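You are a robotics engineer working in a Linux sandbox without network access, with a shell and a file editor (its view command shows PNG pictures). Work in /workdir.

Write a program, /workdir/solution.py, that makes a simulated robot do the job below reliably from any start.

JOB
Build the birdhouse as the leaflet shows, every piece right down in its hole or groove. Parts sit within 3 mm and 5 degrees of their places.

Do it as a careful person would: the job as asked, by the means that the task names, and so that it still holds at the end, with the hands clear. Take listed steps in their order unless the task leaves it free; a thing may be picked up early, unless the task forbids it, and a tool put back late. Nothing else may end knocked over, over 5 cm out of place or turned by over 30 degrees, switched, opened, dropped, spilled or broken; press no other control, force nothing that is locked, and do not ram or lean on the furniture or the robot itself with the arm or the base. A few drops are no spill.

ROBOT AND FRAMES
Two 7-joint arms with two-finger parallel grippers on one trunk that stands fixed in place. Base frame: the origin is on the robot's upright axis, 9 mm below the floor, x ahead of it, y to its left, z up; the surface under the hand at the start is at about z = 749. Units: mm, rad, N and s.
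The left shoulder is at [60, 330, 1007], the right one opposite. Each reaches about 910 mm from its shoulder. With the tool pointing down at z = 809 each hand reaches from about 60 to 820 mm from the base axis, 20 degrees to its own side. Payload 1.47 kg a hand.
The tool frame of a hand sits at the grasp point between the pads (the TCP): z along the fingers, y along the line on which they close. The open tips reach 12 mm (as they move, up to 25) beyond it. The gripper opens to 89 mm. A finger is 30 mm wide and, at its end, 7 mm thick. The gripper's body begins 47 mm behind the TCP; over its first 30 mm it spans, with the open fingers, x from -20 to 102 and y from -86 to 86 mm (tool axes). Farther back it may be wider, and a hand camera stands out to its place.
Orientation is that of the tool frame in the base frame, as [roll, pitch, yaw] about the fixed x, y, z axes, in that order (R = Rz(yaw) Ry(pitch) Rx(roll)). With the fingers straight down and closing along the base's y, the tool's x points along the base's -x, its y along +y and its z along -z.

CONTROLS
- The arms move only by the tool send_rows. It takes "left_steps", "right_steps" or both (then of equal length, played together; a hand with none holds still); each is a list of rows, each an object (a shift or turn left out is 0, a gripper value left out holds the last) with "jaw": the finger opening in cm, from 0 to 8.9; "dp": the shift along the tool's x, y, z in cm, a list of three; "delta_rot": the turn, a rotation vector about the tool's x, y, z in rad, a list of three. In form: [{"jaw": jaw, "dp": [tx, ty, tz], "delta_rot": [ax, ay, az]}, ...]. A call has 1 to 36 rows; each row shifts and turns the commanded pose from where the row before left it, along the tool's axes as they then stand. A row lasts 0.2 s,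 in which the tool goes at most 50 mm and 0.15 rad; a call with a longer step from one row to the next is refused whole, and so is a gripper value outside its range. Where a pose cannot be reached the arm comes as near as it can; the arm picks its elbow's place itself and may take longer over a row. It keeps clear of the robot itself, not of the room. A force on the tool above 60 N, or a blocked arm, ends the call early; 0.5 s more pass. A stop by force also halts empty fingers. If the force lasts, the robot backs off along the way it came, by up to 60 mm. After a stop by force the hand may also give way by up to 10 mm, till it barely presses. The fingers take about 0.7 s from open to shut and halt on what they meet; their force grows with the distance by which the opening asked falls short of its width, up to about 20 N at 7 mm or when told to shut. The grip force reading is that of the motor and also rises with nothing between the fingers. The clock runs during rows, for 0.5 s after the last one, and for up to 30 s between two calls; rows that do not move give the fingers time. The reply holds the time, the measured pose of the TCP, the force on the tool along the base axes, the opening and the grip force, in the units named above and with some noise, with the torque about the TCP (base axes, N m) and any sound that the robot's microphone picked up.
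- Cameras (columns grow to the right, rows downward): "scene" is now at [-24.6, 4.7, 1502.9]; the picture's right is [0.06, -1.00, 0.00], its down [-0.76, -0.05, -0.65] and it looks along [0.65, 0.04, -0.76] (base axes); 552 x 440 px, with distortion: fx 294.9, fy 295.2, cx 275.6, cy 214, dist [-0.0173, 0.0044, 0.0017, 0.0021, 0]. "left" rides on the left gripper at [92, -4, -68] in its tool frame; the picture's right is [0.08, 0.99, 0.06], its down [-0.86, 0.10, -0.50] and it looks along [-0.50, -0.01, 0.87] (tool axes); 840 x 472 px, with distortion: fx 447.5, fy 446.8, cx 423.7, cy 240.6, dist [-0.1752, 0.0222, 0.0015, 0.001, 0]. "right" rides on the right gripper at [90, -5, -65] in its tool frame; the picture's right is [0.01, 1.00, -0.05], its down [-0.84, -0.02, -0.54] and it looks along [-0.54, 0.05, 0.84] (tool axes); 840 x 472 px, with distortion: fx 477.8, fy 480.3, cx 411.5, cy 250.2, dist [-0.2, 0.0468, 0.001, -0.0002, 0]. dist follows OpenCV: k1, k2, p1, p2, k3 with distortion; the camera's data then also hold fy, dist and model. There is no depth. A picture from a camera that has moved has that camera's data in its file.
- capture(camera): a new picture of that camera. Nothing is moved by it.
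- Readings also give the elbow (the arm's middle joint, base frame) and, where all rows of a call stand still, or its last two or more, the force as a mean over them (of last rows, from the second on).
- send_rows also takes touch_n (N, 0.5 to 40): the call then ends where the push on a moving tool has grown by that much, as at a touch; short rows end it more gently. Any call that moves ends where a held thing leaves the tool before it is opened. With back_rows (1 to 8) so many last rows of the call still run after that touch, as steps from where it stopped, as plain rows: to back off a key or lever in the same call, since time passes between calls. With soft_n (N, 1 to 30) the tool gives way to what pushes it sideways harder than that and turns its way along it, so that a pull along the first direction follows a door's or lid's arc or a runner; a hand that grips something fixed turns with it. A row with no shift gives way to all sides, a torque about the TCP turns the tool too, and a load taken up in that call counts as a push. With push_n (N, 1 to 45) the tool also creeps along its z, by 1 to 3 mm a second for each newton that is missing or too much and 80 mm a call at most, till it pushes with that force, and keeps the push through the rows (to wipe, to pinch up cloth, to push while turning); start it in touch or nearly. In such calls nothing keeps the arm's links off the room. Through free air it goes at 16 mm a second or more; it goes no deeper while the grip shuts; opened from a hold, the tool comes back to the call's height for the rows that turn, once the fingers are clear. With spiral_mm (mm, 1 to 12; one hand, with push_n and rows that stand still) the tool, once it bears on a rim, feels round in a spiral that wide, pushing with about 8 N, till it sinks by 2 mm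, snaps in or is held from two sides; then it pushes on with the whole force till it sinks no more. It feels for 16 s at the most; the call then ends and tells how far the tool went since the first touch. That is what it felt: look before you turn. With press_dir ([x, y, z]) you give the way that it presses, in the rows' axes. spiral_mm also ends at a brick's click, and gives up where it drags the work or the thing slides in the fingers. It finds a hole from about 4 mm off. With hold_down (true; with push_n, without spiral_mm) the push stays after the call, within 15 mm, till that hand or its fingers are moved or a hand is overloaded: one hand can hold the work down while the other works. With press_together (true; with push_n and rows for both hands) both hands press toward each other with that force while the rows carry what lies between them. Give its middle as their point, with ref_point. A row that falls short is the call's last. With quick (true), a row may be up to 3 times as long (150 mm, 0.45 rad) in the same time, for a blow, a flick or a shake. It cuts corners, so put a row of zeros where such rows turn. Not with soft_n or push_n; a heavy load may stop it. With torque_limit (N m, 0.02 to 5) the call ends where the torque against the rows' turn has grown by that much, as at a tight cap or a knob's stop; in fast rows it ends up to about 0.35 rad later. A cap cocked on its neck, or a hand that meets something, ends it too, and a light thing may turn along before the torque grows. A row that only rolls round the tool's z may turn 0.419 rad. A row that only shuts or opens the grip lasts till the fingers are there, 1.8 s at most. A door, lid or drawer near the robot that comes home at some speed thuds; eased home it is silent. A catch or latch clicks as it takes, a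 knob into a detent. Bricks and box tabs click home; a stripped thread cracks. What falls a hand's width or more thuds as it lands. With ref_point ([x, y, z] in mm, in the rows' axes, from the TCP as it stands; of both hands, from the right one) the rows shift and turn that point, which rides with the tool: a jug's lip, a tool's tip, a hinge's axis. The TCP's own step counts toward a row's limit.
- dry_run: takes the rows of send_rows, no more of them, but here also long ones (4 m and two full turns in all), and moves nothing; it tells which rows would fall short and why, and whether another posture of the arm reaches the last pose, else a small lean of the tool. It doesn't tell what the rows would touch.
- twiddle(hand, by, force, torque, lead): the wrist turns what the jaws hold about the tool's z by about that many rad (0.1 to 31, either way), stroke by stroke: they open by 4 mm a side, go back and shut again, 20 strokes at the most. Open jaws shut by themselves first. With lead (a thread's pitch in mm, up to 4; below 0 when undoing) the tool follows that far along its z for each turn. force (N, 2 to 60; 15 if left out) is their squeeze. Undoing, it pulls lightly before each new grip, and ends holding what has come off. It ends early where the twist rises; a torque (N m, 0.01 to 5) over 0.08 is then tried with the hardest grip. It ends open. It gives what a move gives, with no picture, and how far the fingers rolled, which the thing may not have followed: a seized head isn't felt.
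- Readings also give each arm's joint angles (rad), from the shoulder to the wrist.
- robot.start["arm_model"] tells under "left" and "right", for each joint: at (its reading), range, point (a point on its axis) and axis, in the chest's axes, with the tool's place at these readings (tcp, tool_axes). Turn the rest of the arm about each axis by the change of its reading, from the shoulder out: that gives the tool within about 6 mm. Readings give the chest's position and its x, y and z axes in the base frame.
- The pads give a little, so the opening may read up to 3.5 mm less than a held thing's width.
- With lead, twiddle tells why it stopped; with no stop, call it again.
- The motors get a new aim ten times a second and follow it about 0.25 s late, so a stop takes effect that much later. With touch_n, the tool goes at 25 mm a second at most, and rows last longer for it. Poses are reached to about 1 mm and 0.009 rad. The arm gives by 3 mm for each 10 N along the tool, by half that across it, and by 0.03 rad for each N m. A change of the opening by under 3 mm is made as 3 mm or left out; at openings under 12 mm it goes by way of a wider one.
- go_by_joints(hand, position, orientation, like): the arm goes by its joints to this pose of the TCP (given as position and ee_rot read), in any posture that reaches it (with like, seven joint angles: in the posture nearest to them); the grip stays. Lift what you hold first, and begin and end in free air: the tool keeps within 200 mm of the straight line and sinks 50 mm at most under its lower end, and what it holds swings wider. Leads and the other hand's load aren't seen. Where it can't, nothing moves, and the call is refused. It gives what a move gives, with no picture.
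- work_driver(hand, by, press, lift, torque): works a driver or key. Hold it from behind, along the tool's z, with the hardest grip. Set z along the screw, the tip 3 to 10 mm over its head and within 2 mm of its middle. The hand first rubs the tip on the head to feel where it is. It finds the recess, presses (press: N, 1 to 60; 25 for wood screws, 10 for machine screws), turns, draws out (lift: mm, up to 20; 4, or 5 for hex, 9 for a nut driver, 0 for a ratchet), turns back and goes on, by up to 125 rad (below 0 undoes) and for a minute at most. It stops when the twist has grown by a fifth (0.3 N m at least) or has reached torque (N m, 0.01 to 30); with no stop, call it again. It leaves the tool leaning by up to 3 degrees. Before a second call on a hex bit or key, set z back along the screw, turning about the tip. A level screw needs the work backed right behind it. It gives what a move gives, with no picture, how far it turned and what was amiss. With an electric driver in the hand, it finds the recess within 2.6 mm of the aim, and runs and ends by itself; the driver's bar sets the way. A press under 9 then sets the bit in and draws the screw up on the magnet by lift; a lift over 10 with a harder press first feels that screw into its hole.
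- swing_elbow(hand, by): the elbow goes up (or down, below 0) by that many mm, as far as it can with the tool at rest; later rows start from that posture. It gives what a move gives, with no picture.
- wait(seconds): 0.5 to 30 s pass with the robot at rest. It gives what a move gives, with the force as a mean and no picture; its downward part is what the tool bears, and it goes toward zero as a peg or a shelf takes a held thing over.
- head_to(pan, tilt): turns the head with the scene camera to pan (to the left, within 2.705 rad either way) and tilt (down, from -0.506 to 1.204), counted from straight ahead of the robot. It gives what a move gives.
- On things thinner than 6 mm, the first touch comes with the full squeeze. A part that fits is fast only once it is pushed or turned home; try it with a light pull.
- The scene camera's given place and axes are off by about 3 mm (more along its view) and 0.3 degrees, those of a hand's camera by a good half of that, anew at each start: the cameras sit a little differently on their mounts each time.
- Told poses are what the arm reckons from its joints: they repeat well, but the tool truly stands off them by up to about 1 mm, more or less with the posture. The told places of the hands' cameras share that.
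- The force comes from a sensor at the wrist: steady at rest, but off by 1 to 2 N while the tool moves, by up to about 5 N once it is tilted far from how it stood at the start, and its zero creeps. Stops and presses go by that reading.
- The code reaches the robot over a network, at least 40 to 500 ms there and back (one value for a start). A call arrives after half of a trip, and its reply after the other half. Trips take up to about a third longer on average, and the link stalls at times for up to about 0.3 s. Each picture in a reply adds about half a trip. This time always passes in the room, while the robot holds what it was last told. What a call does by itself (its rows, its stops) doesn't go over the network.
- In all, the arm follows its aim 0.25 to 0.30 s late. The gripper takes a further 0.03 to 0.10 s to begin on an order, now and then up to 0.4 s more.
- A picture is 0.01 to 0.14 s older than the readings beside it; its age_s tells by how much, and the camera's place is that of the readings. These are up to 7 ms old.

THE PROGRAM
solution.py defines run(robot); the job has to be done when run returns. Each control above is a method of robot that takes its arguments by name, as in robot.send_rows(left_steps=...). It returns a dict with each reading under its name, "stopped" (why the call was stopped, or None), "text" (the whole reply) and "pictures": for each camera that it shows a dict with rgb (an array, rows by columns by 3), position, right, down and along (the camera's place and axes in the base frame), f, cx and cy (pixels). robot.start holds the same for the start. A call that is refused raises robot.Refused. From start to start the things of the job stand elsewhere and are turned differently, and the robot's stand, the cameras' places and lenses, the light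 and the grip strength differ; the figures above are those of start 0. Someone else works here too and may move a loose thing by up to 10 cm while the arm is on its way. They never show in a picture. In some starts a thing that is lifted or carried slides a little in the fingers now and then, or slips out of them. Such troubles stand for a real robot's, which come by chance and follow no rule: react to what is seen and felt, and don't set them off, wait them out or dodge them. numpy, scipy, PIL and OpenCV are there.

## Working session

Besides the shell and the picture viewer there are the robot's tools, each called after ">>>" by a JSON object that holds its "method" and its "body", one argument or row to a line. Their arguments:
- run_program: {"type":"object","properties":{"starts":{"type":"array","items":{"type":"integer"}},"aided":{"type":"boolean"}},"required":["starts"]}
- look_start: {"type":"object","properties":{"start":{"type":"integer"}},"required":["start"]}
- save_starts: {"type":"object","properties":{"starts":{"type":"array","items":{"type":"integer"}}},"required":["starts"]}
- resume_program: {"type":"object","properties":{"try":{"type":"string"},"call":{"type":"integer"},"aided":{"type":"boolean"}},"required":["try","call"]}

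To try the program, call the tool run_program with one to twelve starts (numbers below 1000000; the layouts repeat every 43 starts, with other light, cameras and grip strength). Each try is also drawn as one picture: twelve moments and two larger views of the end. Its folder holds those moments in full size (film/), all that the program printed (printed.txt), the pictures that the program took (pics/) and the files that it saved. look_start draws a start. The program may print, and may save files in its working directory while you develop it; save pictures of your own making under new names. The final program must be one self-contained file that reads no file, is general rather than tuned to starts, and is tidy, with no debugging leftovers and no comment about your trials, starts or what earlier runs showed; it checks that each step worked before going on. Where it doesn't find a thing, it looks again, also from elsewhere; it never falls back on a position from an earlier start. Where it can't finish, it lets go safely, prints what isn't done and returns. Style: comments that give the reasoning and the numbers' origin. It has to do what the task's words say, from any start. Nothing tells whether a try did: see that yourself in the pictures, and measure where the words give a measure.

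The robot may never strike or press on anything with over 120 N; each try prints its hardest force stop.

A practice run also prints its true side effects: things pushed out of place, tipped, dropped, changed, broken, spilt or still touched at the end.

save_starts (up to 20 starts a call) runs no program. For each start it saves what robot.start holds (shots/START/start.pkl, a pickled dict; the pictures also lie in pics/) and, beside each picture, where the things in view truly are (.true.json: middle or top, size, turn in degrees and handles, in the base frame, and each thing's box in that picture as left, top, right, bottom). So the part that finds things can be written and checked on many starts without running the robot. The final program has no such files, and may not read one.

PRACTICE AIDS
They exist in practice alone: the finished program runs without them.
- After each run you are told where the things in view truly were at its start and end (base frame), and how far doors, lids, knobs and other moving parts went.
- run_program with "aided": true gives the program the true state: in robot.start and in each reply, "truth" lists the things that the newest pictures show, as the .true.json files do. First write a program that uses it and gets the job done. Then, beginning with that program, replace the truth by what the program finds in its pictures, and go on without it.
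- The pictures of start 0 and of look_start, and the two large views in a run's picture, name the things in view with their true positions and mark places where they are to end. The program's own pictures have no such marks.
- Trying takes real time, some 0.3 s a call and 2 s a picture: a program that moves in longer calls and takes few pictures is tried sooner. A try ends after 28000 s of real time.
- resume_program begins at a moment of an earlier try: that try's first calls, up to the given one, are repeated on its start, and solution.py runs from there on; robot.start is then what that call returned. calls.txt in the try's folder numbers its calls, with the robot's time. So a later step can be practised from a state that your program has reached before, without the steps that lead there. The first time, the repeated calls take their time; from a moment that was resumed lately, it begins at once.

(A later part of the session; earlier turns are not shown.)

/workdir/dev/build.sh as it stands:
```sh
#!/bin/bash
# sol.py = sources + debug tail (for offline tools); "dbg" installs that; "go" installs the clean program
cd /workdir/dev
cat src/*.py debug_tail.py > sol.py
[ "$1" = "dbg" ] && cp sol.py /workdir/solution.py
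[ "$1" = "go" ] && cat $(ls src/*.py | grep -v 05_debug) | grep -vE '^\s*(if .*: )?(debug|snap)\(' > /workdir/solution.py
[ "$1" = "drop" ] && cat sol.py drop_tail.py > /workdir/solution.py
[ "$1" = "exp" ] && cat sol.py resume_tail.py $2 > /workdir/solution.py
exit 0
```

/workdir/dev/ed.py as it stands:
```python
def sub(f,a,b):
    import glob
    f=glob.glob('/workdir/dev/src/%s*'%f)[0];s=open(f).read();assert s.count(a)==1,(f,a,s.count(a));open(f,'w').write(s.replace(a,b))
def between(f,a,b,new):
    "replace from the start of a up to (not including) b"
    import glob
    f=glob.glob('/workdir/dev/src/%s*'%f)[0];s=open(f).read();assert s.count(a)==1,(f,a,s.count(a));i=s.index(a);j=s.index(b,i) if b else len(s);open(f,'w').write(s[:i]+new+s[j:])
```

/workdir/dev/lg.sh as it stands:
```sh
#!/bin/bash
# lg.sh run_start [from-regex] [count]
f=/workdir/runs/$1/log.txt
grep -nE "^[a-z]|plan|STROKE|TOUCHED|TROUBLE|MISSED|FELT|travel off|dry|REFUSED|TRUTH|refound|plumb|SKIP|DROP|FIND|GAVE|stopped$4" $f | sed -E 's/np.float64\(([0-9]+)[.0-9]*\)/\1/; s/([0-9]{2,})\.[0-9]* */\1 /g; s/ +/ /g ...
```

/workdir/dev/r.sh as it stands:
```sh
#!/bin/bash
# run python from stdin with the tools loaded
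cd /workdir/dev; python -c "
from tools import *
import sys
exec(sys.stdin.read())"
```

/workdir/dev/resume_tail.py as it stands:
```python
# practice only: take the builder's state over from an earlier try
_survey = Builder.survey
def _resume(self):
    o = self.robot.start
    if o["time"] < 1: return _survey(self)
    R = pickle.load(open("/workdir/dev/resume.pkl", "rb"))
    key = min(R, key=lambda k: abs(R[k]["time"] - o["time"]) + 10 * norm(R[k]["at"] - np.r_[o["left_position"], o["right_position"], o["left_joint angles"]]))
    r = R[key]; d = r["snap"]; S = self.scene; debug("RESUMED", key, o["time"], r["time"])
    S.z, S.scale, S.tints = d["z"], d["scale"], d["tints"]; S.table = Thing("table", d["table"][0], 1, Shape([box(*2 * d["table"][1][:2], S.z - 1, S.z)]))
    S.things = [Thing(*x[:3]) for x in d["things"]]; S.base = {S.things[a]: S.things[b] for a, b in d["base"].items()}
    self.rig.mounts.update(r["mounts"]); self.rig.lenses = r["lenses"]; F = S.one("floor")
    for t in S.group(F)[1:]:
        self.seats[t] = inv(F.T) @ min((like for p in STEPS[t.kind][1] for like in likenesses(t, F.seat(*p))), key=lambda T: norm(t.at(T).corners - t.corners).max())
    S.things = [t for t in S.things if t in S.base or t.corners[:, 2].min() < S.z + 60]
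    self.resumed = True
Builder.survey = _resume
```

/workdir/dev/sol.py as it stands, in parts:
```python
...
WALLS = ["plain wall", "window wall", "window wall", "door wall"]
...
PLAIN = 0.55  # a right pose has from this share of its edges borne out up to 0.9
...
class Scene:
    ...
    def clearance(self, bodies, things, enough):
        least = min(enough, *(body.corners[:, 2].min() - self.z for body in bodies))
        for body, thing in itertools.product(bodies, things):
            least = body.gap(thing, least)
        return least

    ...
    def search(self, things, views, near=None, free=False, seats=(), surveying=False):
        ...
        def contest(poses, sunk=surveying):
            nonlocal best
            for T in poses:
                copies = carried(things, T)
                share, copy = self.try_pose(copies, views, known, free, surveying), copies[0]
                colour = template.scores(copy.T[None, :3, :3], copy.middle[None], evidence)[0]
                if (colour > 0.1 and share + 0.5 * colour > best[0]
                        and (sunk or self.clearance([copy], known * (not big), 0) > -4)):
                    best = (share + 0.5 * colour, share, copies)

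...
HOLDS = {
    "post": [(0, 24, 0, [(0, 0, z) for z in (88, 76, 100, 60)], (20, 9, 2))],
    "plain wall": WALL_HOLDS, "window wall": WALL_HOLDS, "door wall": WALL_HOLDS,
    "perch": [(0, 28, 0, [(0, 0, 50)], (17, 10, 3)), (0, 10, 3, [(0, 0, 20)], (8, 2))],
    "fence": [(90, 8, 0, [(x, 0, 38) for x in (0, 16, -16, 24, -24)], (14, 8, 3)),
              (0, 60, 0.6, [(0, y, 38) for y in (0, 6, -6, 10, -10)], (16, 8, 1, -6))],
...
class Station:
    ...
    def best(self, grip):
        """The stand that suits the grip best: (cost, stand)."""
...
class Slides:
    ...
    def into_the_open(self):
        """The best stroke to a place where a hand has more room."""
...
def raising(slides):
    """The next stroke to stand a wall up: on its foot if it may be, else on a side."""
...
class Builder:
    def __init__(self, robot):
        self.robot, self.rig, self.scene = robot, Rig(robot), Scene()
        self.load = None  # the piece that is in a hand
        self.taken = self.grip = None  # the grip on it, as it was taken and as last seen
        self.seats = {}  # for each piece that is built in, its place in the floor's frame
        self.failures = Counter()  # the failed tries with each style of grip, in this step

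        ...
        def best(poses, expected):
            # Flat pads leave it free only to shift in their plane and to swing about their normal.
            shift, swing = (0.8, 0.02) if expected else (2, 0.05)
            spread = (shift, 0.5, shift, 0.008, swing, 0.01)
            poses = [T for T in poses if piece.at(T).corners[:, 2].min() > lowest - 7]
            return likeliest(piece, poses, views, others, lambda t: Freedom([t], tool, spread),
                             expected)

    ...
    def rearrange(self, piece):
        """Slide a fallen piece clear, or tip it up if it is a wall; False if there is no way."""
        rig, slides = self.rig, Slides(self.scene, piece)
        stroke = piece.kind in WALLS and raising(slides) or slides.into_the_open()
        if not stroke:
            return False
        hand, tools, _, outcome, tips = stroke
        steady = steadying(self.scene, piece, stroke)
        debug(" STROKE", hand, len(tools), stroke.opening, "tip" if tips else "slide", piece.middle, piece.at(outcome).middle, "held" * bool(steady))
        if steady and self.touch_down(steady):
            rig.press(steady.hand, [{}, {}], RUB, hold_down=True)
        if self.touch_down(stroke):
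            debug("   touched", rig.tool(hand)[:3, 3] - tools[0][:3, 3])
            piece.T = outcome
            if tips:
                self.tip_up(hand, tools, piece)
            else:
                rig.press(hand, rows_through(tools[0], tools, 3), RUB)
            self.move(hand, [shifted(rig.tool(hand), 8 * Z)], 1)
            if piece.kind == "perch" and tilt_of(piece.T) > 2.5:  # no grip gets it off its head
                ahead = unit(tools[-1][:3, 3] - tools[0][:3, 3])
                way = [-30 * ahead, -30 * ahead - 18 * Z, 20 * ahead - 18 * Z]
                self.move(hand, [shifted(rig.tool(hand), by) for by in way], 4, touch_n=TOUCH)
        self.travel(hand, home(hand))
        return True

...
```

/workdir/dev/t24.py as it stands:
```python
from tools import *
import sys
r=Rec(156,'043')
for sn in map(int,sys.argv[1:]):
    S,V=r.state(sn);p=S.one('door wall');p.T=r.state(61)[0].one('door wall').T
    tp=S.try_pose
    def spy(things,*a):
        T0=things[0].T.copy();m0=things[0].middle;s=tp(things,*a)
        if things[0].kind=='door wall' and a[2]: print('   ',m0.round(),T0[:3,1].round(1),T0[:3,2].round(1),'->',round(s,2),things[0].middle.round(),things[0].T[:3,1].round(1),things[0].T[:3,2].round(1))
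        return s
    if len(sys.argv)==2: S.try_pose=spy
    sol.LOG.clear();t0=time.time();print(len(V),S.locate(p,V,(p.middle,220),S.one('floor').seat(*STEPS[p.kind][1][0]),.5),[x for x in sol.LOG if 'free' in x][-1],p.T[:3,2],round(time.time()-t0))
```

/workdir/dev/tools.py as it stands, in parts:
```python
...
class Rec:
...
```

```bash
cd /workdir/dev; python - <<'EOF'
from ed import *
sub('50','''                if (colour > 0.1 and share + 0.5 * colour > best[0]
                        and (sunk or self.clearance([copy], known * (not big), 0) > -4)):
''','''                # Blocks have holes, so a piece that is plainly seen may reach into them.
                solid = [t for t in known if not big and (share < PLAIN or t.kind in HOLDS)]
                if (colour > 0.1 and share + 0.5 * colour > best[0]
                        and (sunk or self.clearance([copy], solid, 0) > -4)):
''')
EOF
./build.sh; python t24.py 69 79 88 97; (python t20.py 0 > o0.txt 2>&1 & python t20.py 1 > o1.txt 2>&1; wait); cat o0.txt o1.txt; echo; ./lg.sh 043_start155 '^[0-9]+:roof' 50; ./lg.sh 043_start167 '^[0-9]+:fence' 30; grep -c STROKE /workdir/runs/043_start1{55,67}/log.txt
```

```text
5 (np.True_, array([776.45, 218.51, 802.57]))    refound door wall 0.113 [769.06 248.56 790.07] 0.0 free 0.731 [776.45 218.51 802.57] 0.313 #7 [0.03 0.31 0.95] 16
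17 (np.True_, array([776.72, 218.51, 802.41]))    refound door wall 0.302 [785.19 233.   786.24] 0.15 free 0.798 [776.72 218.51 802.41] 0.313 #17 [0.03 0.31 0.95] 41
17 (np.True_, array([776.72, 218.51, 802.41]))    refound door wall 0.302 [785.19 233.   786.24] 0.15 free 0.798 [776.72 218.51 802.41] 0.313 #27 [0.03 0.31 0.95] 38
5 (np.True_, array([776.56, 218.47, 802.58]))    refound door wall 0.124 [768.12 247.33 790.09] 0.0 free 0.731 [776.56 218.47 802.58] 0.314 #36 [0.03 0.31 0.95] 13
0 ok 0.807; 2 ok 0.608; 4 ok 0.634; 6 ok 0.803; 8 ok 0.691; 
 10 22 fence False err 519 tilt 0 90 0.428 12
12 ok 0.647; 14 ok 0.589; 16 ok 0.633; 18 ok 0.795; 20 ok 0.634; 22 ok 0.702; 24 ok 0.751; 
 26 25 door wall False err 221 tilt 0 104 0.0 11
28 ok 0.573; 30 ok 0.756; 32 ok 0.806; 34 ok 0.813; 36 ok 0.636; 38 ok 0.669; 40 ok 0.799; 42 ok 0.663; 44 ok 0.604; 46 ok 0.702; 1 ok 0.75; 3 ok 0.726; 5 ok 0.596; 7 ok 0.744; 
 9 22 perch False err 901 tilt 64 78 0.0 4

 11 22 fence False err 0 tilt 5 60 0.497 12
13 ok 0.664; 15 ok 0.615; 17 ok 0.68; 19 ok 0.684; 21 ok 0.714; 23 ok 0.694; 25 ok 0.773; 27 ok 0.621; 29 ok 0.625; 31 ok 0.608; 33 ok 0.796; 35 ok 0.67; 37 ok 0.631; 39 ok 0.745; 41 ok 0.682; 43 ok 0.667; 45 ok 0.724; 47 ok 0.79; 
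368:roof (0, 26)
369: plan 0.027 ('left', 21, 0) to floor [401 1.87 873 ] play 14 t 1730 
373: DROP roof 12 15
374: TROUBLE the roof slipped out of the fingers
375: FIND roof [400 2.08 986 ] #175
381: refound roof 0.0 [400 2.08 986 ] 0.004 free 0.0 [400 2.08 986 ] 0.004 #181
388: refound roof 0.0 [400 2.08 986 ] 0.004 free 0.0 [400 2.08 986 ] 0.004 #188
396: refound roof 0.253 [ 778 -289 785 ] 0.0 free 0.646 [415 364 780 ] 2.286 #195
397: STROKE left 4 0 slide [415 364 780 ] [439 348 780 ] 
399: FIND roof [439 348 780 ]
408: refound roof 0.146 [392 398 788 ] 0.0 free 0.582 [416 366 779 ] 2.282 #202
409: STROKE left 4 0 slide [416 366 779 ] [440 358 779 ] 
411: FIND roof [440 358 779 ]
418: refound roof 0.6 [435 360 779 ] 2.282 free 0.601 [435 360 779 ] 2.282 #209
419: STROKE left 6 0 slide [435 360 779 ] [475 360 779 ] 
421: FIND roof [475 360 779 ]
424: travel off right [-4. -0.3 0.6] [0. 0. 0.01] [ 340 -410 1100 ] [-2.512, 0.82, 2.595, 2.201, -0.391, 1.669, 0.201]
431: refound roof 0.552 [467 362 780 ] 2.28 free 0.552 [467 362 780 ] 2.28 #216
432: STROKE left 3 0 slide [467 362 780 ] [483 346 780 ] 
434: FIND roof [483 346 780 ]
436:REFUSED go_by_joints it found no way there; nothing moved
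444: refound roof 0.158 [458 366 787 ] 0.0 free 0.586 [466 363 779 ] 2.282 #223
445: STROKE left 3 0 slide [466 363 779 ] [482 347 779 ] 
446: TOUCHED at [466 363 887 ] for [466 363 886 ]
447: FIND roof [466 363 779 ]
455: refound roof 0.595 [466 363 779 ] 2.282 free 0.595 [466 363 779 ] 2.282 #230
457: STROKE left 3 0 slide [466 363 779 ] [482 347 779 ] 
459: FIND roof [482 347 779 ]
467: refound roof 0.136 [455 374 785 ] 0.0 free 0.583 [462 368 779 ] 2.283 #237
468: STROKE left 3 0 slide [462 368 779 ] [478 352 779 ] 
470: FIND roof [478 352 779 ]
479: refound roof 0.123 [445 392 786 ] 0.0 free 0.59 [462 368 779 ] 2.283 #244
480: STROKE left 3 0 slide [462 368 779 ] [478 352 779 ] 
482: FIND roof [478 352 779 ]
490: refound roof 0.128 [448 385 783 ] 0.0 free 0.565 [462 370 779 ] 2.282 #251
491: STROKE left 3 0 slide [462 370 779 ] [478 354 779 ] 
493: FIND roof [478 354 779 ]
502: refound roof 0.122 [447 386 783 ] 0.0 free 0.584 [461 371 779 ] 2.281 #258
503: STROKE left 3 0 slide [461 371 779 ] [477 355 779 ] 
505: FIND roof [477 355 779 ]
506: travel off right [0.41 3.98 1.76] [-0.01 0. -0. ] [ 490 202 1099 ] [0.368, 0.232, 0.546, 1.799, -0.11, 0.33, 0.82]
513: refound roof 0.122 [444 390 785 ] 0.0 free 0.6 [457 376 779 ] 2.283 #265
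514: STROKE left 3 0 slide [457 376 779 ] [473 360 779 ] 
516: FIND roof [473 360 779 ]
524: refound roof 0.121 [443 390 784 ] 0.0 free 0.575 [457 376 779 ] 2.283 #272
525: STROKE left 3 0 slide [457 376 779 ] [473 360 779 ] 
527: FIND roof [473 360 779 ]
536: refound roof 0.11 [437 400 785 ] 0.0 free 0.571 [454 381 779 ] 2.282 #279
537: STROKE left 4 0 slide [454 381 779 ] [478 381 779 ] 
539: FIND roof [478 381 779 ]
447:fence (50, -87)
448: plan 3.421 ('right', 7, 0.5) to floor [581 79 753 ] play 14 t 1739 
453: DROP fence 18 22
454: TROUBLE the fence slipped out of the fingers
455: FIND fence [581 64 935 ] #235
463: refound fence 0.205 [675 108 747 ] 1.549 free 0.662 [676 108 760 ] 1.582 #243
464: STROKE left 27 0 slide [676 108 760 ] [468 108 760 ] 
466: FIND fence [468 108 760 ]
475: refound fence 0.571 [664 112 749 ] 1.608 free 0.573 [664 112 749 ] 1.609 #251
476: plan 3.622 ('right', 7, -0.5) to floor [581 79 753 ] play 14 t 1956 
492:fence (-50, -87)
493:GAVE UP no hand can bring the fence to its place
/workdir/runs/043_start155/log.txt:22
/workdir/runs/043_start167/log.txt:1
```

```bash
cd /workdir/dev; python - <<'EOF'
from ed import *
sub('80','''        stroke = piece.kind in WALLS and raising(slides) or slides.into_the_open()
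        if not stroke:
''','''        stroke = piece.kind in WALLS and raising(slides)
        if not stroke and self.failures[piece] < 4:  # by then it is as far in the open as it gets
            self.failures[piece] += 1
            stroke = slides.into_the_open()
        if not stroke:
''')
sub('80','# the failed tries with each style of grip, in this step','# in this step, for each style of grip and each slid piece')
EOF
./build.sh dbg; cp -r src src_044; df -h /workdir | tail -1
```

```text
/dev/vda        252G   15G   67G  18% /
```

>>> {"method": "run_program", "body": {
  "starts": [207,208,209,210,211,212,213,214]
}}

```text
start 207: the program ran to its end; ended at 853 s after 521 calls; force stops 0; side effects: none; picture: runs/044_start207/film.png
truly, at the start (base frame, mm): birdhouse floor middle [555.0, -6.0, 750.0], turned -119.0 degrees; grooved corner post middle [651.0, -220.0, 816.0], turned 79.0 degrees; grooved corner post middle [637.0, -290.0, 816.0], turned 79.0 degrees; grooved corner post middle [624.0, -360.0, 816.0], turned 79.0 degrees; grooved corner post middle [610.0, -430.0, 816.0], turned 77.0 degrees; pink door wall middle [658.0, 354.0, 802.0], turned 83.0 degrees; cream window wall middle [755.0, 341.0, 802.0], turned 83.0 degrees; green plain wall middle [640.0, 216.0, 802.0], turned 83.0 degrees; cream window wall middle [737.0, 204.0, 802.0], turned 83.0 degrees; picket fence middle [558.0, -212.0, 778.0], turned 79.0 degrees; picket fence middle [522.0, -404.0, 778.0], turned 79.0 degrees; yellow perch middle [662.0, -512.0, 769.0], turned -9.0 degrees; pine ceiling board middle [420.0, -261.0, 756.0], turned -106.0 degrees; blue roof middle [513.0, 251.0, 786.0], turned 177.0 degrees; red chimney middle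 [698.0, -265.0, 763.0], turned -101.0 degrees; post block middle [583.0, -316.0, 751.0], turned -101.0 degrees
truly, at the end (base frame, mm): birdhouse floor middle [555.0, -6.0, 750.0], turned -119.0 degrees; grooved corner post middle [604.0, -100.0, 814.0], turned 61.0 degrees; grooved corner post middle [661.0, 4.0, 814.0], turned 61.0 degrees; grooved corner post middle [499.0, -43.0, 814.0], turned 60.0 degrees; grooved corner post middle [557.0, 61.0, 814.0], turned 152.0 degrees; pink door wall middle [529.0, 9.0, 815.0], turned -119.0 degrees; cream window wall middle [609.0, 32.0, 815.0], turned -29.0 degrees; cream window wall middle [551.0, -71.0, 815.0], turned 151.0 degrees; picket fence middle [499.0, 88.0, 776.0], turned -119.0 degrees; picket fence middle [447.0, -7.0, 776.0], turned -119.0 degrees; yellow perch middle [497.0, 27.0, 777.0], turned -141.0 degrees; pine ceiling board middle [581.0, -19.0, 888.0], turned -29.0 degrees; blue roof middle [582.0, -18.0, 928.0], turned -119.0 degrees; red chimney middle [582.0, -18.0, 987.0], turned -29.0 degrees; post block middle [582.0, -316.0, 751.0], turned -101.0 degrees
The birdhouse is built.
cpu 125 pics 155 calls 521

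start 208: the program ran to its end; ended at 911 s after 521 calls; force stops 0; side effects: none; picture: runs/044_start208/film.png
truly, at the start (base frame, mm): birdhouse floor middle [533.0, 46.0, 758.0], turned -91.0 degrees; grooved corner post middle [590.0, -119.0, 817.0], turned 87.0 degrees; grooved corner post middle [587.0, -183.0, 817.0], turned 87.0 degrees; grooved corner post middle [583.0, -246.0, 817.0], turned 87.0 degrees; grooved corner post middle [579.0, -310.0, 817.0], turned 87.0 degrees; pink door wall middle [599.0, 382.0, 805.0], turned -98.0 degrees; cream window wall middle [581.0, 259.0, 805.0], turned -98.0 degrees; green plain wall middle [685.0, 369.0, 805.0], turned 82.0 degrees; cream window wall middle [667.0, 247.0, 805.0], turned 82.0 degrees; picket fence middle [508.0, -123.0, 783.0], turned 87.0 degrees; picket fence middle [497.0, -296.0, 783.0], turned 87.0 degrees; yellow perch middle [338.0, -28.0, 775.0], turned -100.0 degrees; pine ceiling board middle [361.0, -322.0, 764.0], turned -3.0 degrees; blue roof middle [411.0, 375.0, 790.0], turned -43.0 degrees; red chimney middle [275.0, -40.0, 769.0], turned 93.0 degrees; post block middle [541.0, -212.0, 759.0], turned -93.0 degrees
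truly, at the end (base frame, mm): birdhouse floor middle [535.0, 46.0, 758.0], turned -91.0 degrees; grooved corner post middle [506.0, -7.0, 815.0], turned -1.0 degrees; grooved corner post middle [508.0, 100.0, 815.0], turned 88.0 degrees; pink door wall middle [508.0, 46.0, 816.0], turned 89.0 degrees; picket fence middle [452.0, 97.0, 781.0], turned -91.0 degrees; picket fence middle [450.0, 0.0, 781.0], turned -91.0 degrees; yellow perch middle [475.0, 47.0, 782.0], turned -106.0 degrees; pine ceiling board middle [561.0, 46.0, 881.0], turned -1.0 degrees; blue roof middle [562.0, 47.0, 917.0], turned -91.0 degrees; red chimney middle [562.0, 47.0, 969.0], turned 89.0 degrees; post block middle [541.0, -210.0, 759.0], turned -94.0 degrees
The birdhouse is built.
cpu 124 pics 155 calls 521

start 209: the program ran to its end; ended at 1215 s after 567 calls; force stops 0; side effects: none; picture: runs/044_start209/film.png
truly, at the start (base frame, mm): birdhouse floor middle [579.0, 102.0, 756.0], turned 24.0 degrees; grooved corner post middle [583.0, 487.0, 817.0], turned 98.0 degrees; grooved corner post middle [592.0, 421.0, 817.0], turned 10.0 degrees; grooved corner post middle [602.0, 355.0, 817.0], turned 100.0 degrees; grooved corner post middle [611.0, 289.0, 817.0], turned 98.0 degrees; pink door wall middle [663.0, -311.0, 804.0], turned 102.0 degrees; cream window wall middle [724.0, -166.0, 804.0], turned 102.0 degrees; green plain wall middle [635.0, -185.0, 804.0], turned 102.0 degrees; cream window wall middle [752.0, -292.0, 804.0], turned 102.0 degrees; picket fence middle [499.0, 465.0, 781.0], turned 98.0 degrees; picket fence middle [525.0, 286.0, 781.0], turned 98.0 degrees; yellow perch middle [415.0, 67.0, 773.0], turned 129.0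 degrees; pine ceiling board middle [470.0, -278.0, 761.0], turned -155.0 degrees; blue roof middle [380.0, 326.0, 789.0], turned 10.0 degrees; red chimney middle [403.0, -72.0, 767.0], turned 15.0 degrees; post block middle [552.0, 382.0, 757.0], turned -82.0 degrees
truly, at the end (base frame, mm): birdhouse floor middle [579.0, 102.0, 756.0], turned 24.0 degrees; grooved corner post middle [496.0, 155.0, 815.0], turned -65.0 degrees; grooved corner post middle [540.0, 53.0, 815.0], turned -66.0 degrees; cream window wall middle [518.0, 104.0, 816.0], turned -67.0 degrees; picket fence middle [569.0, 2.0, 779.0], turned 24.0 degrees; picket fence middle [660.0, 42.0, 779.0], turned 24.0 degrees; yellow perch middle [604.0, 45.0, 781.0], turned 114.0 degrees; blue roof middle [570.0, 126.0, 921.0], turned 23.0 degrees; red chimney middle [570.0, 126.0, 976.0], turned 23.0 degrees; post block middle [552.0, 382.0, 757.0], turned -82.0 degrees
the perch slipped out of the fingers; trying again
The birdhouse is built.
cpu 127 pics 162 calls 567

start 210: the program ran to its end; ended at 851 s after 513 calls; force stops 0; side effects: none; picture: runs/044_start210/film.png
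truly, at the start (base frame, mm): birdhouse floor middle [605.0, -17.0, 756.0], turned 164.0 degrees; grooved corner post middle [621.0, -241.0, 816.0], turned 70.0 degrees; grooved corner post middle [598.0, -303.0, 816.0], turned 70.0 degrees; grooved corner post middle [576.0, -365.0, 816.0], turned 70.0 degrees; grooved corner post middle [554.0, -427.0, 816.0], turned 70.0 degrees; pink door wall middle [729.0, 328.0, 804.0], turned 81.0 degrees; cream window wall middle [709.0, 202.0, 804.0], turned -99.0 degrees; green plain wall middle [640.0, 341.0, 804.0], turned 81.0 degrees; cream window wall middle [621.0, 215.0, 804.0], turned -99.0 degrees; picket fence middle [538.0, -221.0, 782.0], turned 70.0 degrees; picket fence middle [477.0, -389.0, 782.0], turned 70.0 degrees; yellow perch middle [340.0, -81.0, 773.0], turned 153.0 degrees; pine ceiling board middle [362.0, -315.0, 762.0], turned -18.0 degrees; blue roof middle [441.0, 276.0, 789.0], turned -4.0 degrees; red chimney middle [672.0, -268.0, 768.0], turned -39.0 degrees; post block middle [545.0, -319.0, 757.0], turned -110.0 degrees
truly, at the end (base frame, mm): birdhouse floor middle [606.0, -17.0, 756.0], turned 164.0 degrees; grooved corner post middle [531.0, -80.0, 814.0], turned -16.0 degrees; grooved corner post middle [561.0, 25.0, 814.0], turned 74.0 degrees; grooved corner post middle [667.0, -4.0, 814.0], turned 74.0 degrees; pink door wall middle [614.0, 10.0, 816.0], turned -15.0 degrees; cream window wall middle [546.0, -28.0, 816.0], turned -106.0 degrees; picket fence middle [677.0, 52.0, 780.0], turned -16.0 degrees; picket fence middle [581.0, 80.0, 780.0], turned 164.0 degrees; yellow perch middle [623.0, 43.0, 781.0], turned -170.0 degrees; pine ceiling board middle [599.0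, -42.0, 883.0], turned -16.0 degrees; blue roof middle [599.0, -43.0, 919.0], turned -16.0 degrees; red chimney middle [600.0, -44.0, 974.0], turned -16.0 degrees; post block middle [545.0, -319.0, 757.0], turned -110.0 degrees
The birdhouse is built.
cpu 121 pics 155 calls 513

start 211: the program ran to its end; ended at 904 s after 537 calls; force stops 0; side effects: none; picture: runs/044_start211/film.png
truly, at the start (base frame, mm): birdhouse floor middle [492.0, 112.0, 746.0], turned -168.0 degrees; grooved corner post middle [596.0, 500.0, 807.0], turned 98.0 degrees; grooved corner post middle [606.0, 434.0, 807.0], turned 98.0 degrees; grooved corner post middle [615.0, 369.0, 807.0], turned 98.0 degrees; grooved corner post middle [625.0, 303.0, 807.0], turned 98.0 degrees; pink door wall middle [558.0, -67.0, 794.0], turned -90.0 degrees; cream window wall middle [648.0, -66.0, 794.0], turned 90.0 degrees; green plain wall middle [559.0, -195.0, 794.0], turned -90.0 degrees; cream window wall middle [649.0, -195.0, 794.0], turned 90.0 degrees; picket fence middle [513.0, 479.0, 772.0], turned 98.0 degrees; picket fence middle [539.0, 300.0, 772.0], turned 98.0 degrees; yellow perch middle [640.0, 148.0, 763.0], turned 99.0 degrees; pine ceiling board middle [434.0, -130.0, 751.0], turned -173.0 degrees; blue roof middle [358.0, 360.0, 779.0], turned -89.0 degrees; red chimney middle [358.0, -17.0, 757.0], turned -84.0 degrees; post block middle [566.0, 395.0, 747.0], turned -82.0 degrees
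truly, at the end (base frame, mm): birdhouse floor middle [493.0, 111.0, 746.0], turned -168.0 degrees; grooved corner post middle [433.0, 128.0, 805.0], turned -169.0 degrees; grooved corner post middle [456.0, 20.0, 805.0], turned 100.0 degrees; cream window wall middle [445.0, 74.0, 806.0], turned 103.0 degrees; picket fence middle [524.0, 207.0, 770.0], turned -168.0 degrees; picket fence middle [426.0, 186.0, 770.0], turned -168.0 degrees; yellow perch middle [480.0, 172.0, 771.0], turned -113.0 degrees; blue roof middle [500.0, 86.0, 911.0], turned -168.0 degrees; red chimney middle [500.0, 85.0, 965.0], turned 12.0 degrees; post block middle [566.0, 395.0, 747.0], turned -82.0 degrees
The birdhouse is built.
cpu 124 pics 155 calls 537

start 212: the program ran to its end; ended at 1021 s after 601 calls; force stops 0; side effects: none; picture: runs/044_start212/film.png
truly, at the start (base frame, mm): birdhouse floor middle [535.0, 20.0, 746.0], turned 77.0 degrees; grooved corner post middle [766.0, 437.0, 810.0], turned 85.0 degrees; grooved corner post middle [760.0, 368.0, 810.0], turned 85.0 degrees; grooved corner post middle [753.0, 299.0, 810.0], turned 85.0 degrees; grooved corner post middle [747.0, 230.0, 810.0], turned 85.0 degrees; pink door wall middle [768.0, -170.0, 797.0], turned 88.0 degrees; cream window wall middle [674.0, -166.0, 797.0], turned 88.0 degrees; green plain wall middle [763.0, -304.0, 797.0], turned 88.0 degrees; cream window wall middle [668.0, -300.0, 797.0], turned 88.0 degrees; picket fence middle [676.0, 436.0, 773.0], turned 85.0 degrees; picket fence middle [659.0, 247.0, 773.0], turned 85.0 degrees; yellow perch middle [638.0, -459.0, 764.0], turned 157.0 degrees; pine ceiling board middle [482.0, -239.0, 752.0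], turned 168.0 degrees; blue roof middle [484.0, 345.0, 781.0], turned 45.0 degrees; red chimney middle [587.0, -382.0, 758.0], turned -92.0 degrees; wall block middle [718.0, -235.0, 747.0], turned -92.0 degrees
truly, at the end (base frame, mm): birdhouse floor middle [536.0, 20.0, 746.0], turned 77.0 degrees; grooved corner post middle [578.0, 70.0, 808.0], turned 79.0 degrees; grooved corner post middle [440.0, -18.0, 808.0], turned -12.0 degrees; grooved corner post middle [465.0, 95.0, 808.0], turned 168.0 degrees; cream window wall middle [522.0, 83.0, 809.0], turned -13.0 degrees; green plain wall middle [452.0, 39.0, 809.0], turned 78.0 degrees; picket fence middle [614.0, -51.0, 771.0], turned 78.0 degrees; picket fence middle [636.0, 51.0, 771.0], turned 77.0 degrees; pine ceiling board middle [509.0, 27.0, 880.0], turned 167.0 degrees; blue roof middle [510.0, 27.0, 919.0], turned 77.0 degrees; red chimney middle [510.0, 28.0, 976.0], turned -13.0 degrees
the post slipped out of the fingers; trying again
the post slipped out of the fingers; trying again
The birdhouse is built.
cpu 148 pics 169 calls 601

start 213: the program ran to its end; ended at 2040 s after 1058 calls; force stops 0; side effects: none; picture: runs/044_start213/film.png
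truly, at the start (base frame, mm): birdhouse floor middle [451.0, 149.0, 752.0], turned 29.0 degrees; grooved corner post middle [641.0, -4.0, 814.0], turned 109.0 degrees; grooved corner post middle [662.0, -67.0, 814.0], turned 108.0 degrees; grooved corner post middle [683.0, -130.0, 814.0], turned 109.0 degrees; grooved corner post middle [704.0, -193.0, 814.0], turned 109.0 degrees; pink door wall middle [287.0, 502.0, 801.0], turned -98.0 degrees; cream window wall middle [270.0, 374.0, 801.0], turned 82.0 degrees; green plain wall middle [360.0, 361.0, 801.0], turned 82.0 degrees; cream window wall middle [377.0, 489.0, 801.0], turned -98.0 degrees; picket fence middle [562.0, -39.0, 778.0], turned 109.0 degrees; picket fence middle [620.0, -212.0, 778.0], turned 109.0 degrees; yellow perch middle [824.0, -41.0, 770.0], turned -69.0 degrees; pine ceiling board middle [450.0, -104.0, 758.0], turned 119.0 degrees; blue roof middle [536.0, 467.0, 786.0], turned -2.0 degrees; red chimney middle [451.0, -229.0, 764.0], turned 104.0 degrees; wall block middle [324.0, 431.0, 754.0], turned 82.0 degrees
truly, at the end (base frame, mm): birdhouse floor middle [462.0, 149.0, 752.0], turned 30.0 degrees; grooved corner post middle [534.0, 287.0, 767.0], turned 30.0 degrees; grooved corner post middle [373.0, 192.0, 812.0], turned -150.0 degrees; grooved corner post middle [429.0, 96.0, 812.0], turned 121.0 degrees; grooved corner post middle [598.0, 193.0, 765.0], turned 30.0 degrees; cream window wall middle [401.0, 145.0, 813.0], turned -60.0 degrees; green plain wall middle [421.0, 219.0, 813.0], turned 29.0 degrees; cream window wall middle [605.0, 265.0, 755.0], turned 121.0 degrees; picket fence middle [462.0, 48.0, 776.0], turned 30.0 degrees; pine ceiling board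 middle [450.0, 171.0, 880.0], turned 120.0 degrees; blue roof middle [450.0, 172.0, 917.0], turned -150.0 degrees; red chimney middle [450.0, 172.0, 972.0], turned 119.0 degrees; wall block middle [324.0, 431.0, 754.0], turned 82.0 degrees
the floor isn't where it was; trying again
the floor isn't where it was; trying again
the floor isn't where it was; trying again
the floor isn't where it was; trying again
the floor isn't where it was; trying again
the floor isn't where it was; trying again
the floor isn't where it was; trying again
the perch slipped out of the fingers; trying again
the floor isn't where it was; trying again
The birdhouse is built.
cpu 376 pics 290 calls 1058

start 214: the program ran to its end; ended at 1193 s after 666 calls; force stops 0; side effects: none; picture: runs/044_start214/film.png
truly, at the start (base frame, mm): birdhouse floor middle [600.0, 25.0, 742.0], turned 16.0 degrees; grooved corner post middle [690.0, -108.0, 798.0], turned 133.0 degrees; grooved corner post middle [733.0, -153.0, 798.0], turned 133.0 degrees; grooved corner post middle [775.0, -199.0, 798.0], turned 133.0 degrees; grooved corner post middle [817.0, -244.0, 798.0], turned 133.0 degrees; pink door wall middle [610.0, 305.0, 787.0], turned 104.0 degrees; cream window wall middle [581.0, 422.0, 787.0], turned 104.0 degrees; green plain wall middle [692.0, 326.0, 787.0], turned 104.0 degrees; cream window wall middle [664.0, 442.0, 787.0], turned 104.0 degrees; picket fence middle [638.0, -169.0, 766.0], turned 133.0 degrees; picket fence middle [753.0, -292.0, 766.0], turned 133.0 degrees; yellow perch middle [808.0, -404.0, 758.0], turned -155.0 degrees; pine ceiling board middle [530.0, -251.0, 747.0], turned 124.0 degrees; blue roof middle [491.0, 230.0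, 773.0], turned -79.0 degrees; red chimney middle [674.0, -313.0, 752.0], turned 38.0 degrees; wall block middle [637.0, 374.0, 742.0], turned -76.0 degrees
truly, at the end (base frame, mm): birdhouse floor middle [601.0, 26.0, 742.0], turned 16.0 degrees; grooved corner post middle [630.0, 114.0, 797.0], turned -164.0 degrees; grooved corner post middle [531.0, 85.0, 797.0], turned -75.0 degrees; grooved corner post middle [559.0, -15.0, 797.0], turned 106.0 degrees; green plain wall middle [581.0, 99.0, 798.0], turned -164.0 degrees; cream window wall middle [545.0, 35.0, 798.0], turned 106.0 degrees; picket fence middle [579.0, -65.0, 764.0], turned 16.0 degrees; pine ceiling board middle [596.0, 50.0, 861.0], turned 106.0 degrees; blue roof middle [597.0, 49.0, 896.0], turned -164.0 degrees; red chimney middle [597.0, 49.0, 947.0], turned 16.0 degrees
the door wall slipped out of the fingers; trying again
The birdhouse is built.
cpu 159 pics 174 calls 666
```

```bash
cd /workdir/dev; ./lg.sh 044_start213 . 120 '|no vantage|route lacks|vantage refused|righted'
```

```text
2:found roof 0.578
3:found floor 0.782
4:found post rack 0.695
5:found wall rack 0.737
6:found ceiling 0.745
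7:found leaflet 0.76
8: FIND perch [480 94 777 ] #0
15: refound perch 0.628 [822 -40 769 ] 0.0 free 0.645 [822 -40 769 ] 0.023 #7
16: FIND chimney [437 172 972 ] #8
24: refound chimney 0.598 [ 450 -229 764 ] 0.0 free 0.604 [ 450 -229 764 ] 0.018 #16 #17
25:post (55, 81)
26: plan 0.16 ('left', 24, 0) to floor [459 247 750 ] play 14 t 130 
42:post (-55, 81)
43: plan 0.632 ('left', 24, 0.3) to floor [362 194 750 ] play 14 t 213 
59:post (55, -29)
60: plan 0.691 ('right', 24, 0) to floor [513 150 750 ] play 14 t 256 
76:post (-55, -29)
77: plan 0.259 ('right', 24, 0) to floor [415 96 750 ] play 14 t 304 
93:plain wall (0, 81)
94: plan 0.115 ('left', 6, 0) to floor [411 220 763 ] play 14 t 344 
110:window wall (55, 26)
111: plan 0.031 ('left', 6, 0) to floor [486 198 763 ] play 14 t 397 
127:window wall (-55, 26)
128: plan 0.669 ('left', 6, 0) to floor [389 145 763 ] play 14 t 447 
144:door wall (0, -29)
145: plan 0.818 ('left', 6, 0) to floor [463 124 763 ] play 14 t 505 
158: TROUBLE the floor isn't where it was
159: FIND floor [451 149 753 ]
160: route lacks 1.194
165: refound floor 0.462 [457 150 753 ]
169: refound door wall 0.297 [ 339 409 1065 ]
174: plan 0.217 ('left', 6, 0) to floor [472 124 764 ] play None t 597 
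184: TROUBLE the floor isn't where it was
185: FIND floor [458 150 753 ]
186: route lacks 0.569
190: refound floor 0.448 [461 150 753 ]
194: refound door wall 0.728 [ 345 408 1064 ]
199: plan 0.209 ('left', 6, 0) to floor [476 124 764 ] play None t 679 
211: FELT [ 7.29 5.9 -3.78] stopped in row 3 (left hand): it sank and bears again, or is held from two sides; the commanded pose is now the measured o
217:perch (0, -62)
218: plan 1.761 ('right', 28, 0.65) to floor [494 96 750 ] play 14 t 749 
224: TROUBLE the floor isn't where it was
225: FIND floor [462 149 753 ] #94
228: refound floor 0.391 [461 149 752 ] #97
231: refound floor 0.405 [462 149 752 ]
235: refound floor 0.493 [461 149 752 ]
242: plan 0.763 ('right', 28, 0.65) to floor [493 95 749 ] play None t 907 
243: travel off right [ 3.78 -2.46 0.38] [ 0. 0.01 -0.01] [ 496 92 1100 ] [0.223, 0.435, 0.436, 1.267, 0.48, 1.438, -1.55]
245: TROUBLE the floor isn't where it was
246: FIND floor [461 149 752 ] #110
249: refound floor 0.407 [462 149 752 ] #113
252: refound floor 0.398 [462 149 752 ]
256: refound floor 0.499 [461 149 752 ]
263: plan 0.763 ('right', 28, 0.65) to floor [493 95 749 ] play None t 1062 
265: TROUBLE the floor isn't where it was
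266: FIND floor [461 149 752 ] #126
269: refound floor 0.398 [462 149 752 ] #129
272: refound floor 0.391 [462 149 752 ]
276: refound floor 0.495 [461 149 752 ]
283: plan 0.763 ('right', 28, 0.65) to floor [493 95 749 ] play None t 1217 
285: TROUBLE the floor isn't where it was
286: FIND floor [461 149 752 ] #141
289: refound floor 0.408 [462 149 752 ] #144
292: refound floor 0.409 [462 149 752 ]
296: refound floor 0.499 [461 149 753 ]
303: plan 0.763 ('right', 28, 0.65) to floor [493 95 750 ] play None t 1375 
305: TROUBLE the floor isn't where it was
306: FIND floor [461 149 753 ]
308: stopped stopped in row 16 (right hand): the held thing left the tool; the commanded pose is now the measured one
309: TROUBLE the perch slipped out of the fingers
310: FIND perch [ 417 -120 1072 ]
311: route lacks 11 
312: vantage refused 27 
313: vantage refused 27 #156
321: refound perch 0.184 [ 400 -371 753 ] 1.302 free 0.238 [ 368 -343 834 ] 2.598 #164
322:dry left hand would fall short: row 17 (row 17: the arm would meet the other arm; short by 21 mm and 0.0 rad; no clear posture reaches the last po
323: vantage refused 0 #165
331: refound perch 0.588 [ 419 -393 751 ] 1.353 free 0.595 [ 419 -393 751 ] 1.35 #173
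332: plan 4.875 ('right', 28, -0.8) to floor [493 96 749 ] play 14 t 1532 
348:fence (50, -87)
349: plan 2.558 ('left', 60, -0.15) to floor [550 100 750 ] play 14 t 1597 
365:fence (-50, -87)
366: plan 2.101 ('right', 60, 0) to floor [463 48 749 ] play 14 t 1649 
379: TROUBLE the floor isn't where it was
380: FIND floor [461 150 752 ] #191
383: refound floor 0.4 [460 148 752 ] #194
386: refound floor 0.393 [460 148 752 ]
390: refound floor 0.487 [460 149 752 ]
397: plan 1.826 ('right', 60, 0) to floor [460 48 749 ] play None t 1812 
410:ceiling (0, 26)
411: plan 0.458 ('left', 30, 0) to floor [448 172 864 ] play 14 t 1871 
427:roof (0, 26)
428: plan 0.042 ('left', 22, 0) to floor [448 171 873 ] play 14 t 1924 
444:chimney (0, 26)
445: plan 0.974 ('right', 26, 0.15) to floor [447 171 950 ] play 14 t 1969 
```

View /workdir/runs/044_start213/film.png

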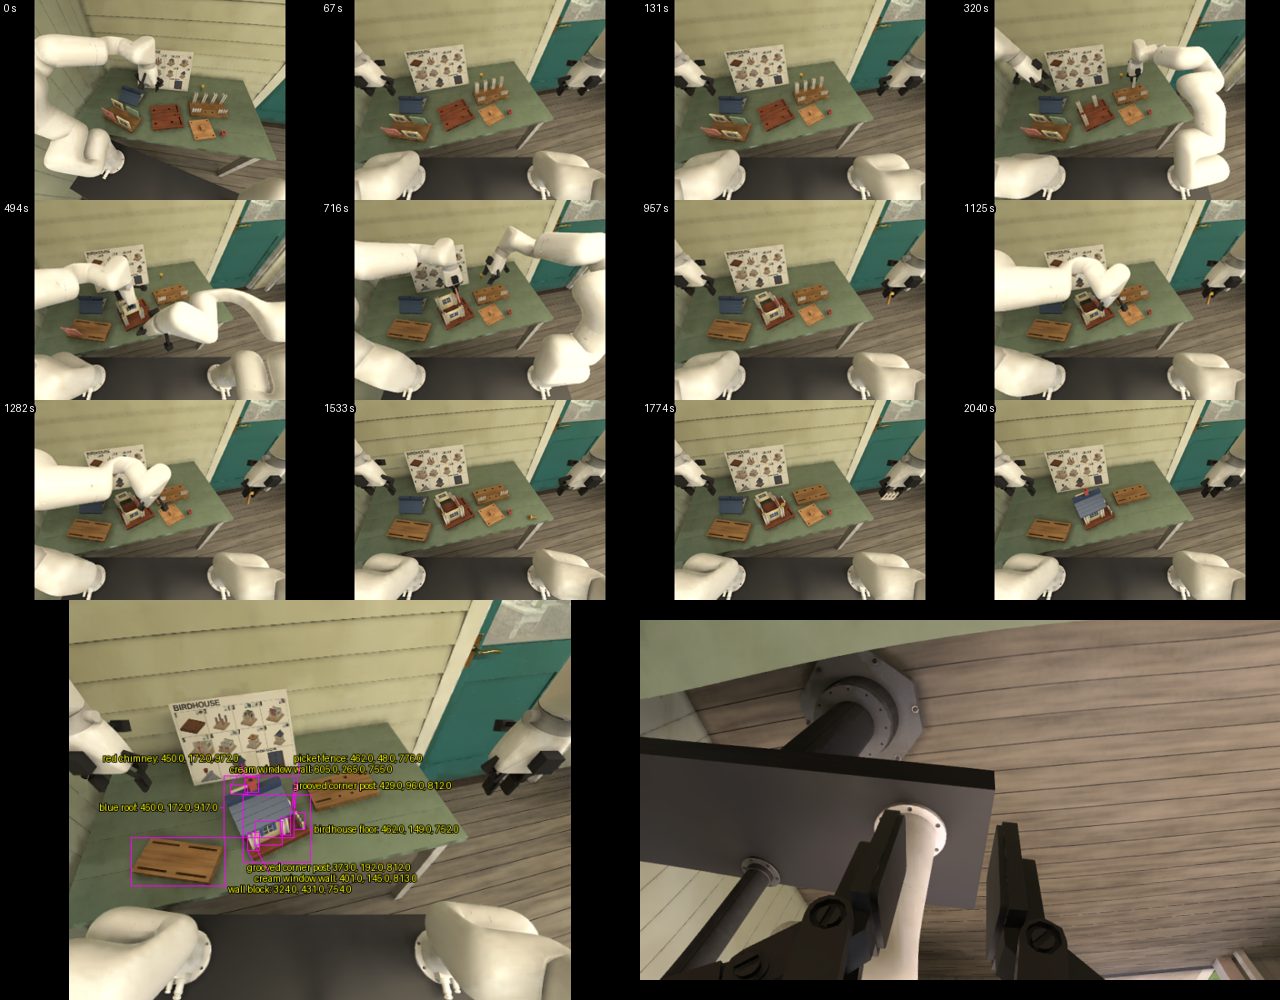

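```bash
cd /workdir/dev; sed -n '110,158p;174,184p;199,216p' /workdir/runs/044_start213/log.txt | grep -v "track\|in fingers" | cut -c1-170; ./r.sh <<'EOF'
r=Rec(213,'044')
for name,k,o,l in r.calls:
    if 152<=l<=157 and name=='send_rows':
        h='left' if 'left_steps' in k else 'right'
        print(l,h,len(k[h+'_steps']),{a:b for a,b in k.items() if 'steps' not in a},o['time'],o[h+'_position'],o[h+'_contact_force'],o[h+'_wrist_torque'],o['stopped'])
EOF
```

```text
window wall (55, 26)
 plan 0.031 ('left', np.float64(6.041606478298025), 0) to floor [486.57 198.67 763.8 ] play 14 t 397.3
   grip 6.1 6.042 [0.0, -0.3, 0.1] off [-0.06  0.64  1.04]
   base 0.771 [ 0.22 -0.11  0.48]
   measure slid [0.17 0.03 0.86] [ 0.35 -0.03 -0.12] err [ -0.08   1.02 116.91] [ 0.3  -0.19 -0.26] #50
   base 0.766 [-0.04 -0.37 -0.06]
   measure slid [ 0.18 -0.08  0.79] [ 0.39 -0.08 -0.31] err [  0.1    0.16 105.09] [ 0.33  0.02 -0.48] #51
   error [  0.23  -0.24 104.89] [-0.21 -0.07 -0.19]
   down [ 0.09 -0.39  0.59] [-2.2, 3.0, 4.2] False
   base 0.729 [ 0.32 -0.02 -0.19]
   measure slid [ 0.14  0.04 -0.  ] [-0.1  -0.04 -0.09] err [-0.91  0.19 -0.01] [-0.39  0.14  0.29] #52
   check 0.725 0.727 [-1.39 -0.7   1.1 ] [-0.49  0.35  0.04] #53
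window wall (-55, 26)
 plan 0.669 ('left', np.float64(6.041606478298025), 0) to floor [389.42 145.41 763.85] play 14 t 447.3
   grip 6.1 6.042 [0.4, -0.2, 0.0] off [-0.6  -0.16 -0.38]
   base 0.623 [ 0.22 -0.16  0.17]
   measure slid [ 0.78 -0.19  0.95] [ 0.19  0.01 -0.28] err [  1.22   0.62 117.89] [ 0.36  0.04 -0.22] #56
   base 0.617 [0.07 0.03 0.06]
   measure slid [ 0.65 -0.46  0.72] [ 0.09 -0.15 -0.09] err [ -0.35  -0.28 104.51] [-0.25  0.   -0.06] #57
   error [ -0.35  -0.28 104.51] [-0.25  0.   -0.06]
   down [ 0.35 -0.88  0.71] [-1.3, 0.0, 6.0] False
   base 0.662 [-0.83  1.73 -0.41]
   measure slid [0.18 1.06 0.13] [0.65 0.15 0.1 ] err [-0.28  0.19  0.52] [0.31 0.3  0.09] #58
   check 0.757 0.759 [ 0.11  0.13 -0.06] [-0.03 -0.06 -0.11] #59
door wall (0, -29)
 plan 0.818 ('left', np.float64(6.041606478298025), 0) to floor [463.78 124.94 763.47] play 14 t 505.6
   grip 6.1 6.042 [-0.4, 0.4, -0.2] off [0.6  0.83 0.11]
   base 0.646 [ 1.91 -1.36  1.12]
   measure slid [ 1.25 -0.09  0.81] [ 0.02 -0.22  0.03] err [ -0.01   1.14 116.28] [ 0.03 -0.41  1.39] #62
   base 0.645 [-0.34  0.15  0.08]
   measure slid [0.63 0.15 0.8 ] [-0.26  0.37  0.04] err [ -1.35  -0.22 105.37] [-0.26  0.63  0.41] #63
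   error [ -0.18  -0.14 104.63] [ 0.26 -0.14 -0.1 ]
   down [ 0.01 -3.92 11.8 ] [-1.1, -0.3, 0.4] True
   base 0.39 [ 2.99 -1.56 -1.12] #64
   TROUBLE the floor isn't where it was
 plan 0.217 ('left', np.float64(6.041606478298025), 0) to floor [472.05 124.98 764.26] play None t 597.6
   base 0.515 [ 0.95 -0.04  0.73]
   measure slid [ 0.17 -0.03 -0.19] [-0.28  0.02  0.08] err [ -1.31  -0.33 114.61] [ 0.01 -0.28  0.51] #74
   base 0.514 [-0.09 -0.08 -0.12]
   measure slid [-0.45 -0.47 -0.17] [-0.43  0.5  -0.1 ] err [ -1.76  -0.43 104.67] [-0.29  0.83 -0.35] #75
   error [ -0.54  -0.08 104.8 ] [-0.17 -0.14  0.16]
   down [-2.13 -1.83 11.3 ] [-1.1, 0.5, 0.4] True
   base 0.414 [ 1.51 -2.07 -0.5 ] #76
   TROUBLE the floor isn't where it was
 plan 0.209 ('left', np.float64(6.041606478298025), 0) to floor [476.8  124.87 764.44] play None t 679.6
   base 0.496 [ 0.29 -0.25  0.64]
   measure slid [ 5.79  2.99 -4.42] [ 2.75 -5.41 -0.1 ] err [ 15.29   8.04 111.79] [ 2.64 -6.24  1.27] #86
   base 0.482 [ 0.09 -0.21 -0.03]
   measure slid [ 5.87  2.71 -6.  ] [ 1.86 -4.11  0.08] err [ -1.49  -1.23 104.88] [-0.55  1.22  0.08] #87
   error [ -0.29   0.23 104.17] [0.37 0.21 0.05]
   down [0.52 1.43 7.91] [0.3, -0.8, 0.2] True
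   base 0.421 [ 0.31  0.31 -0.67]
   measure slid [ 6.23  3.1  -4.75] [ 1.65 -3.8   0.23] err [0.58 1.4  9.73] [0.28 0.14 0.35] #88
   FELT [ 7.29  5.9  -3.78] stopped in row 3 (left hand): it sank and bears again, or is held from two sides; the commanded pose is now the measured one
   down [ 7.38  5.7  -3.88] [-1.0, 0.2, 4.2] False
   base 0.499 [-0.02 -0.59 -0.1 ]
   measure slid [ 6.46  2.98 -3.54] [ 0.99 -2.23 -0.17] err [ 4.57  4.62 -2.64] [ 1.78 -0.96  0.81] #89
   check 0.683 0.471 [-0.14  0.31 -3.8 ] [-1.28 -0.62  1.37] #90
154 left 2 {'touch_n': 12} 549.9 [478.6, 128.3, 954.0] [0.1, 0.1, -0.6] [-0.01, 0.01, 0.01] None
154 left 2 {'touch_n': 12} 550.9 [479.8, 128.5, 953.8] [0.1, -0.2, -0.5] [0.02, 0.02, 0.02] None
154 left 2 {'touch_n': 12} 552.0 [478.8, 127.4, 953.9] [0.1, 0.1, -0.8] [-0.02, 0.02, 0.01] None
155 left 7 {'touch_n': 12} 554.0 [480.0, 126.8, 949.5] [-1.4, -0.1, 7.3] [0.03, -0.07, 0.01] None
155 left 25 {'touch_n': 12} 559.6 [478.0, 123.7, 861.2] [-1.1, -0.3, 0.4] [-0.01, 0.03, 0.03] stopped in row 25 (left hand): the force on the tool changed by as much as was asked; the commanded pose now lies on the row's line, as far along as the tool got
```

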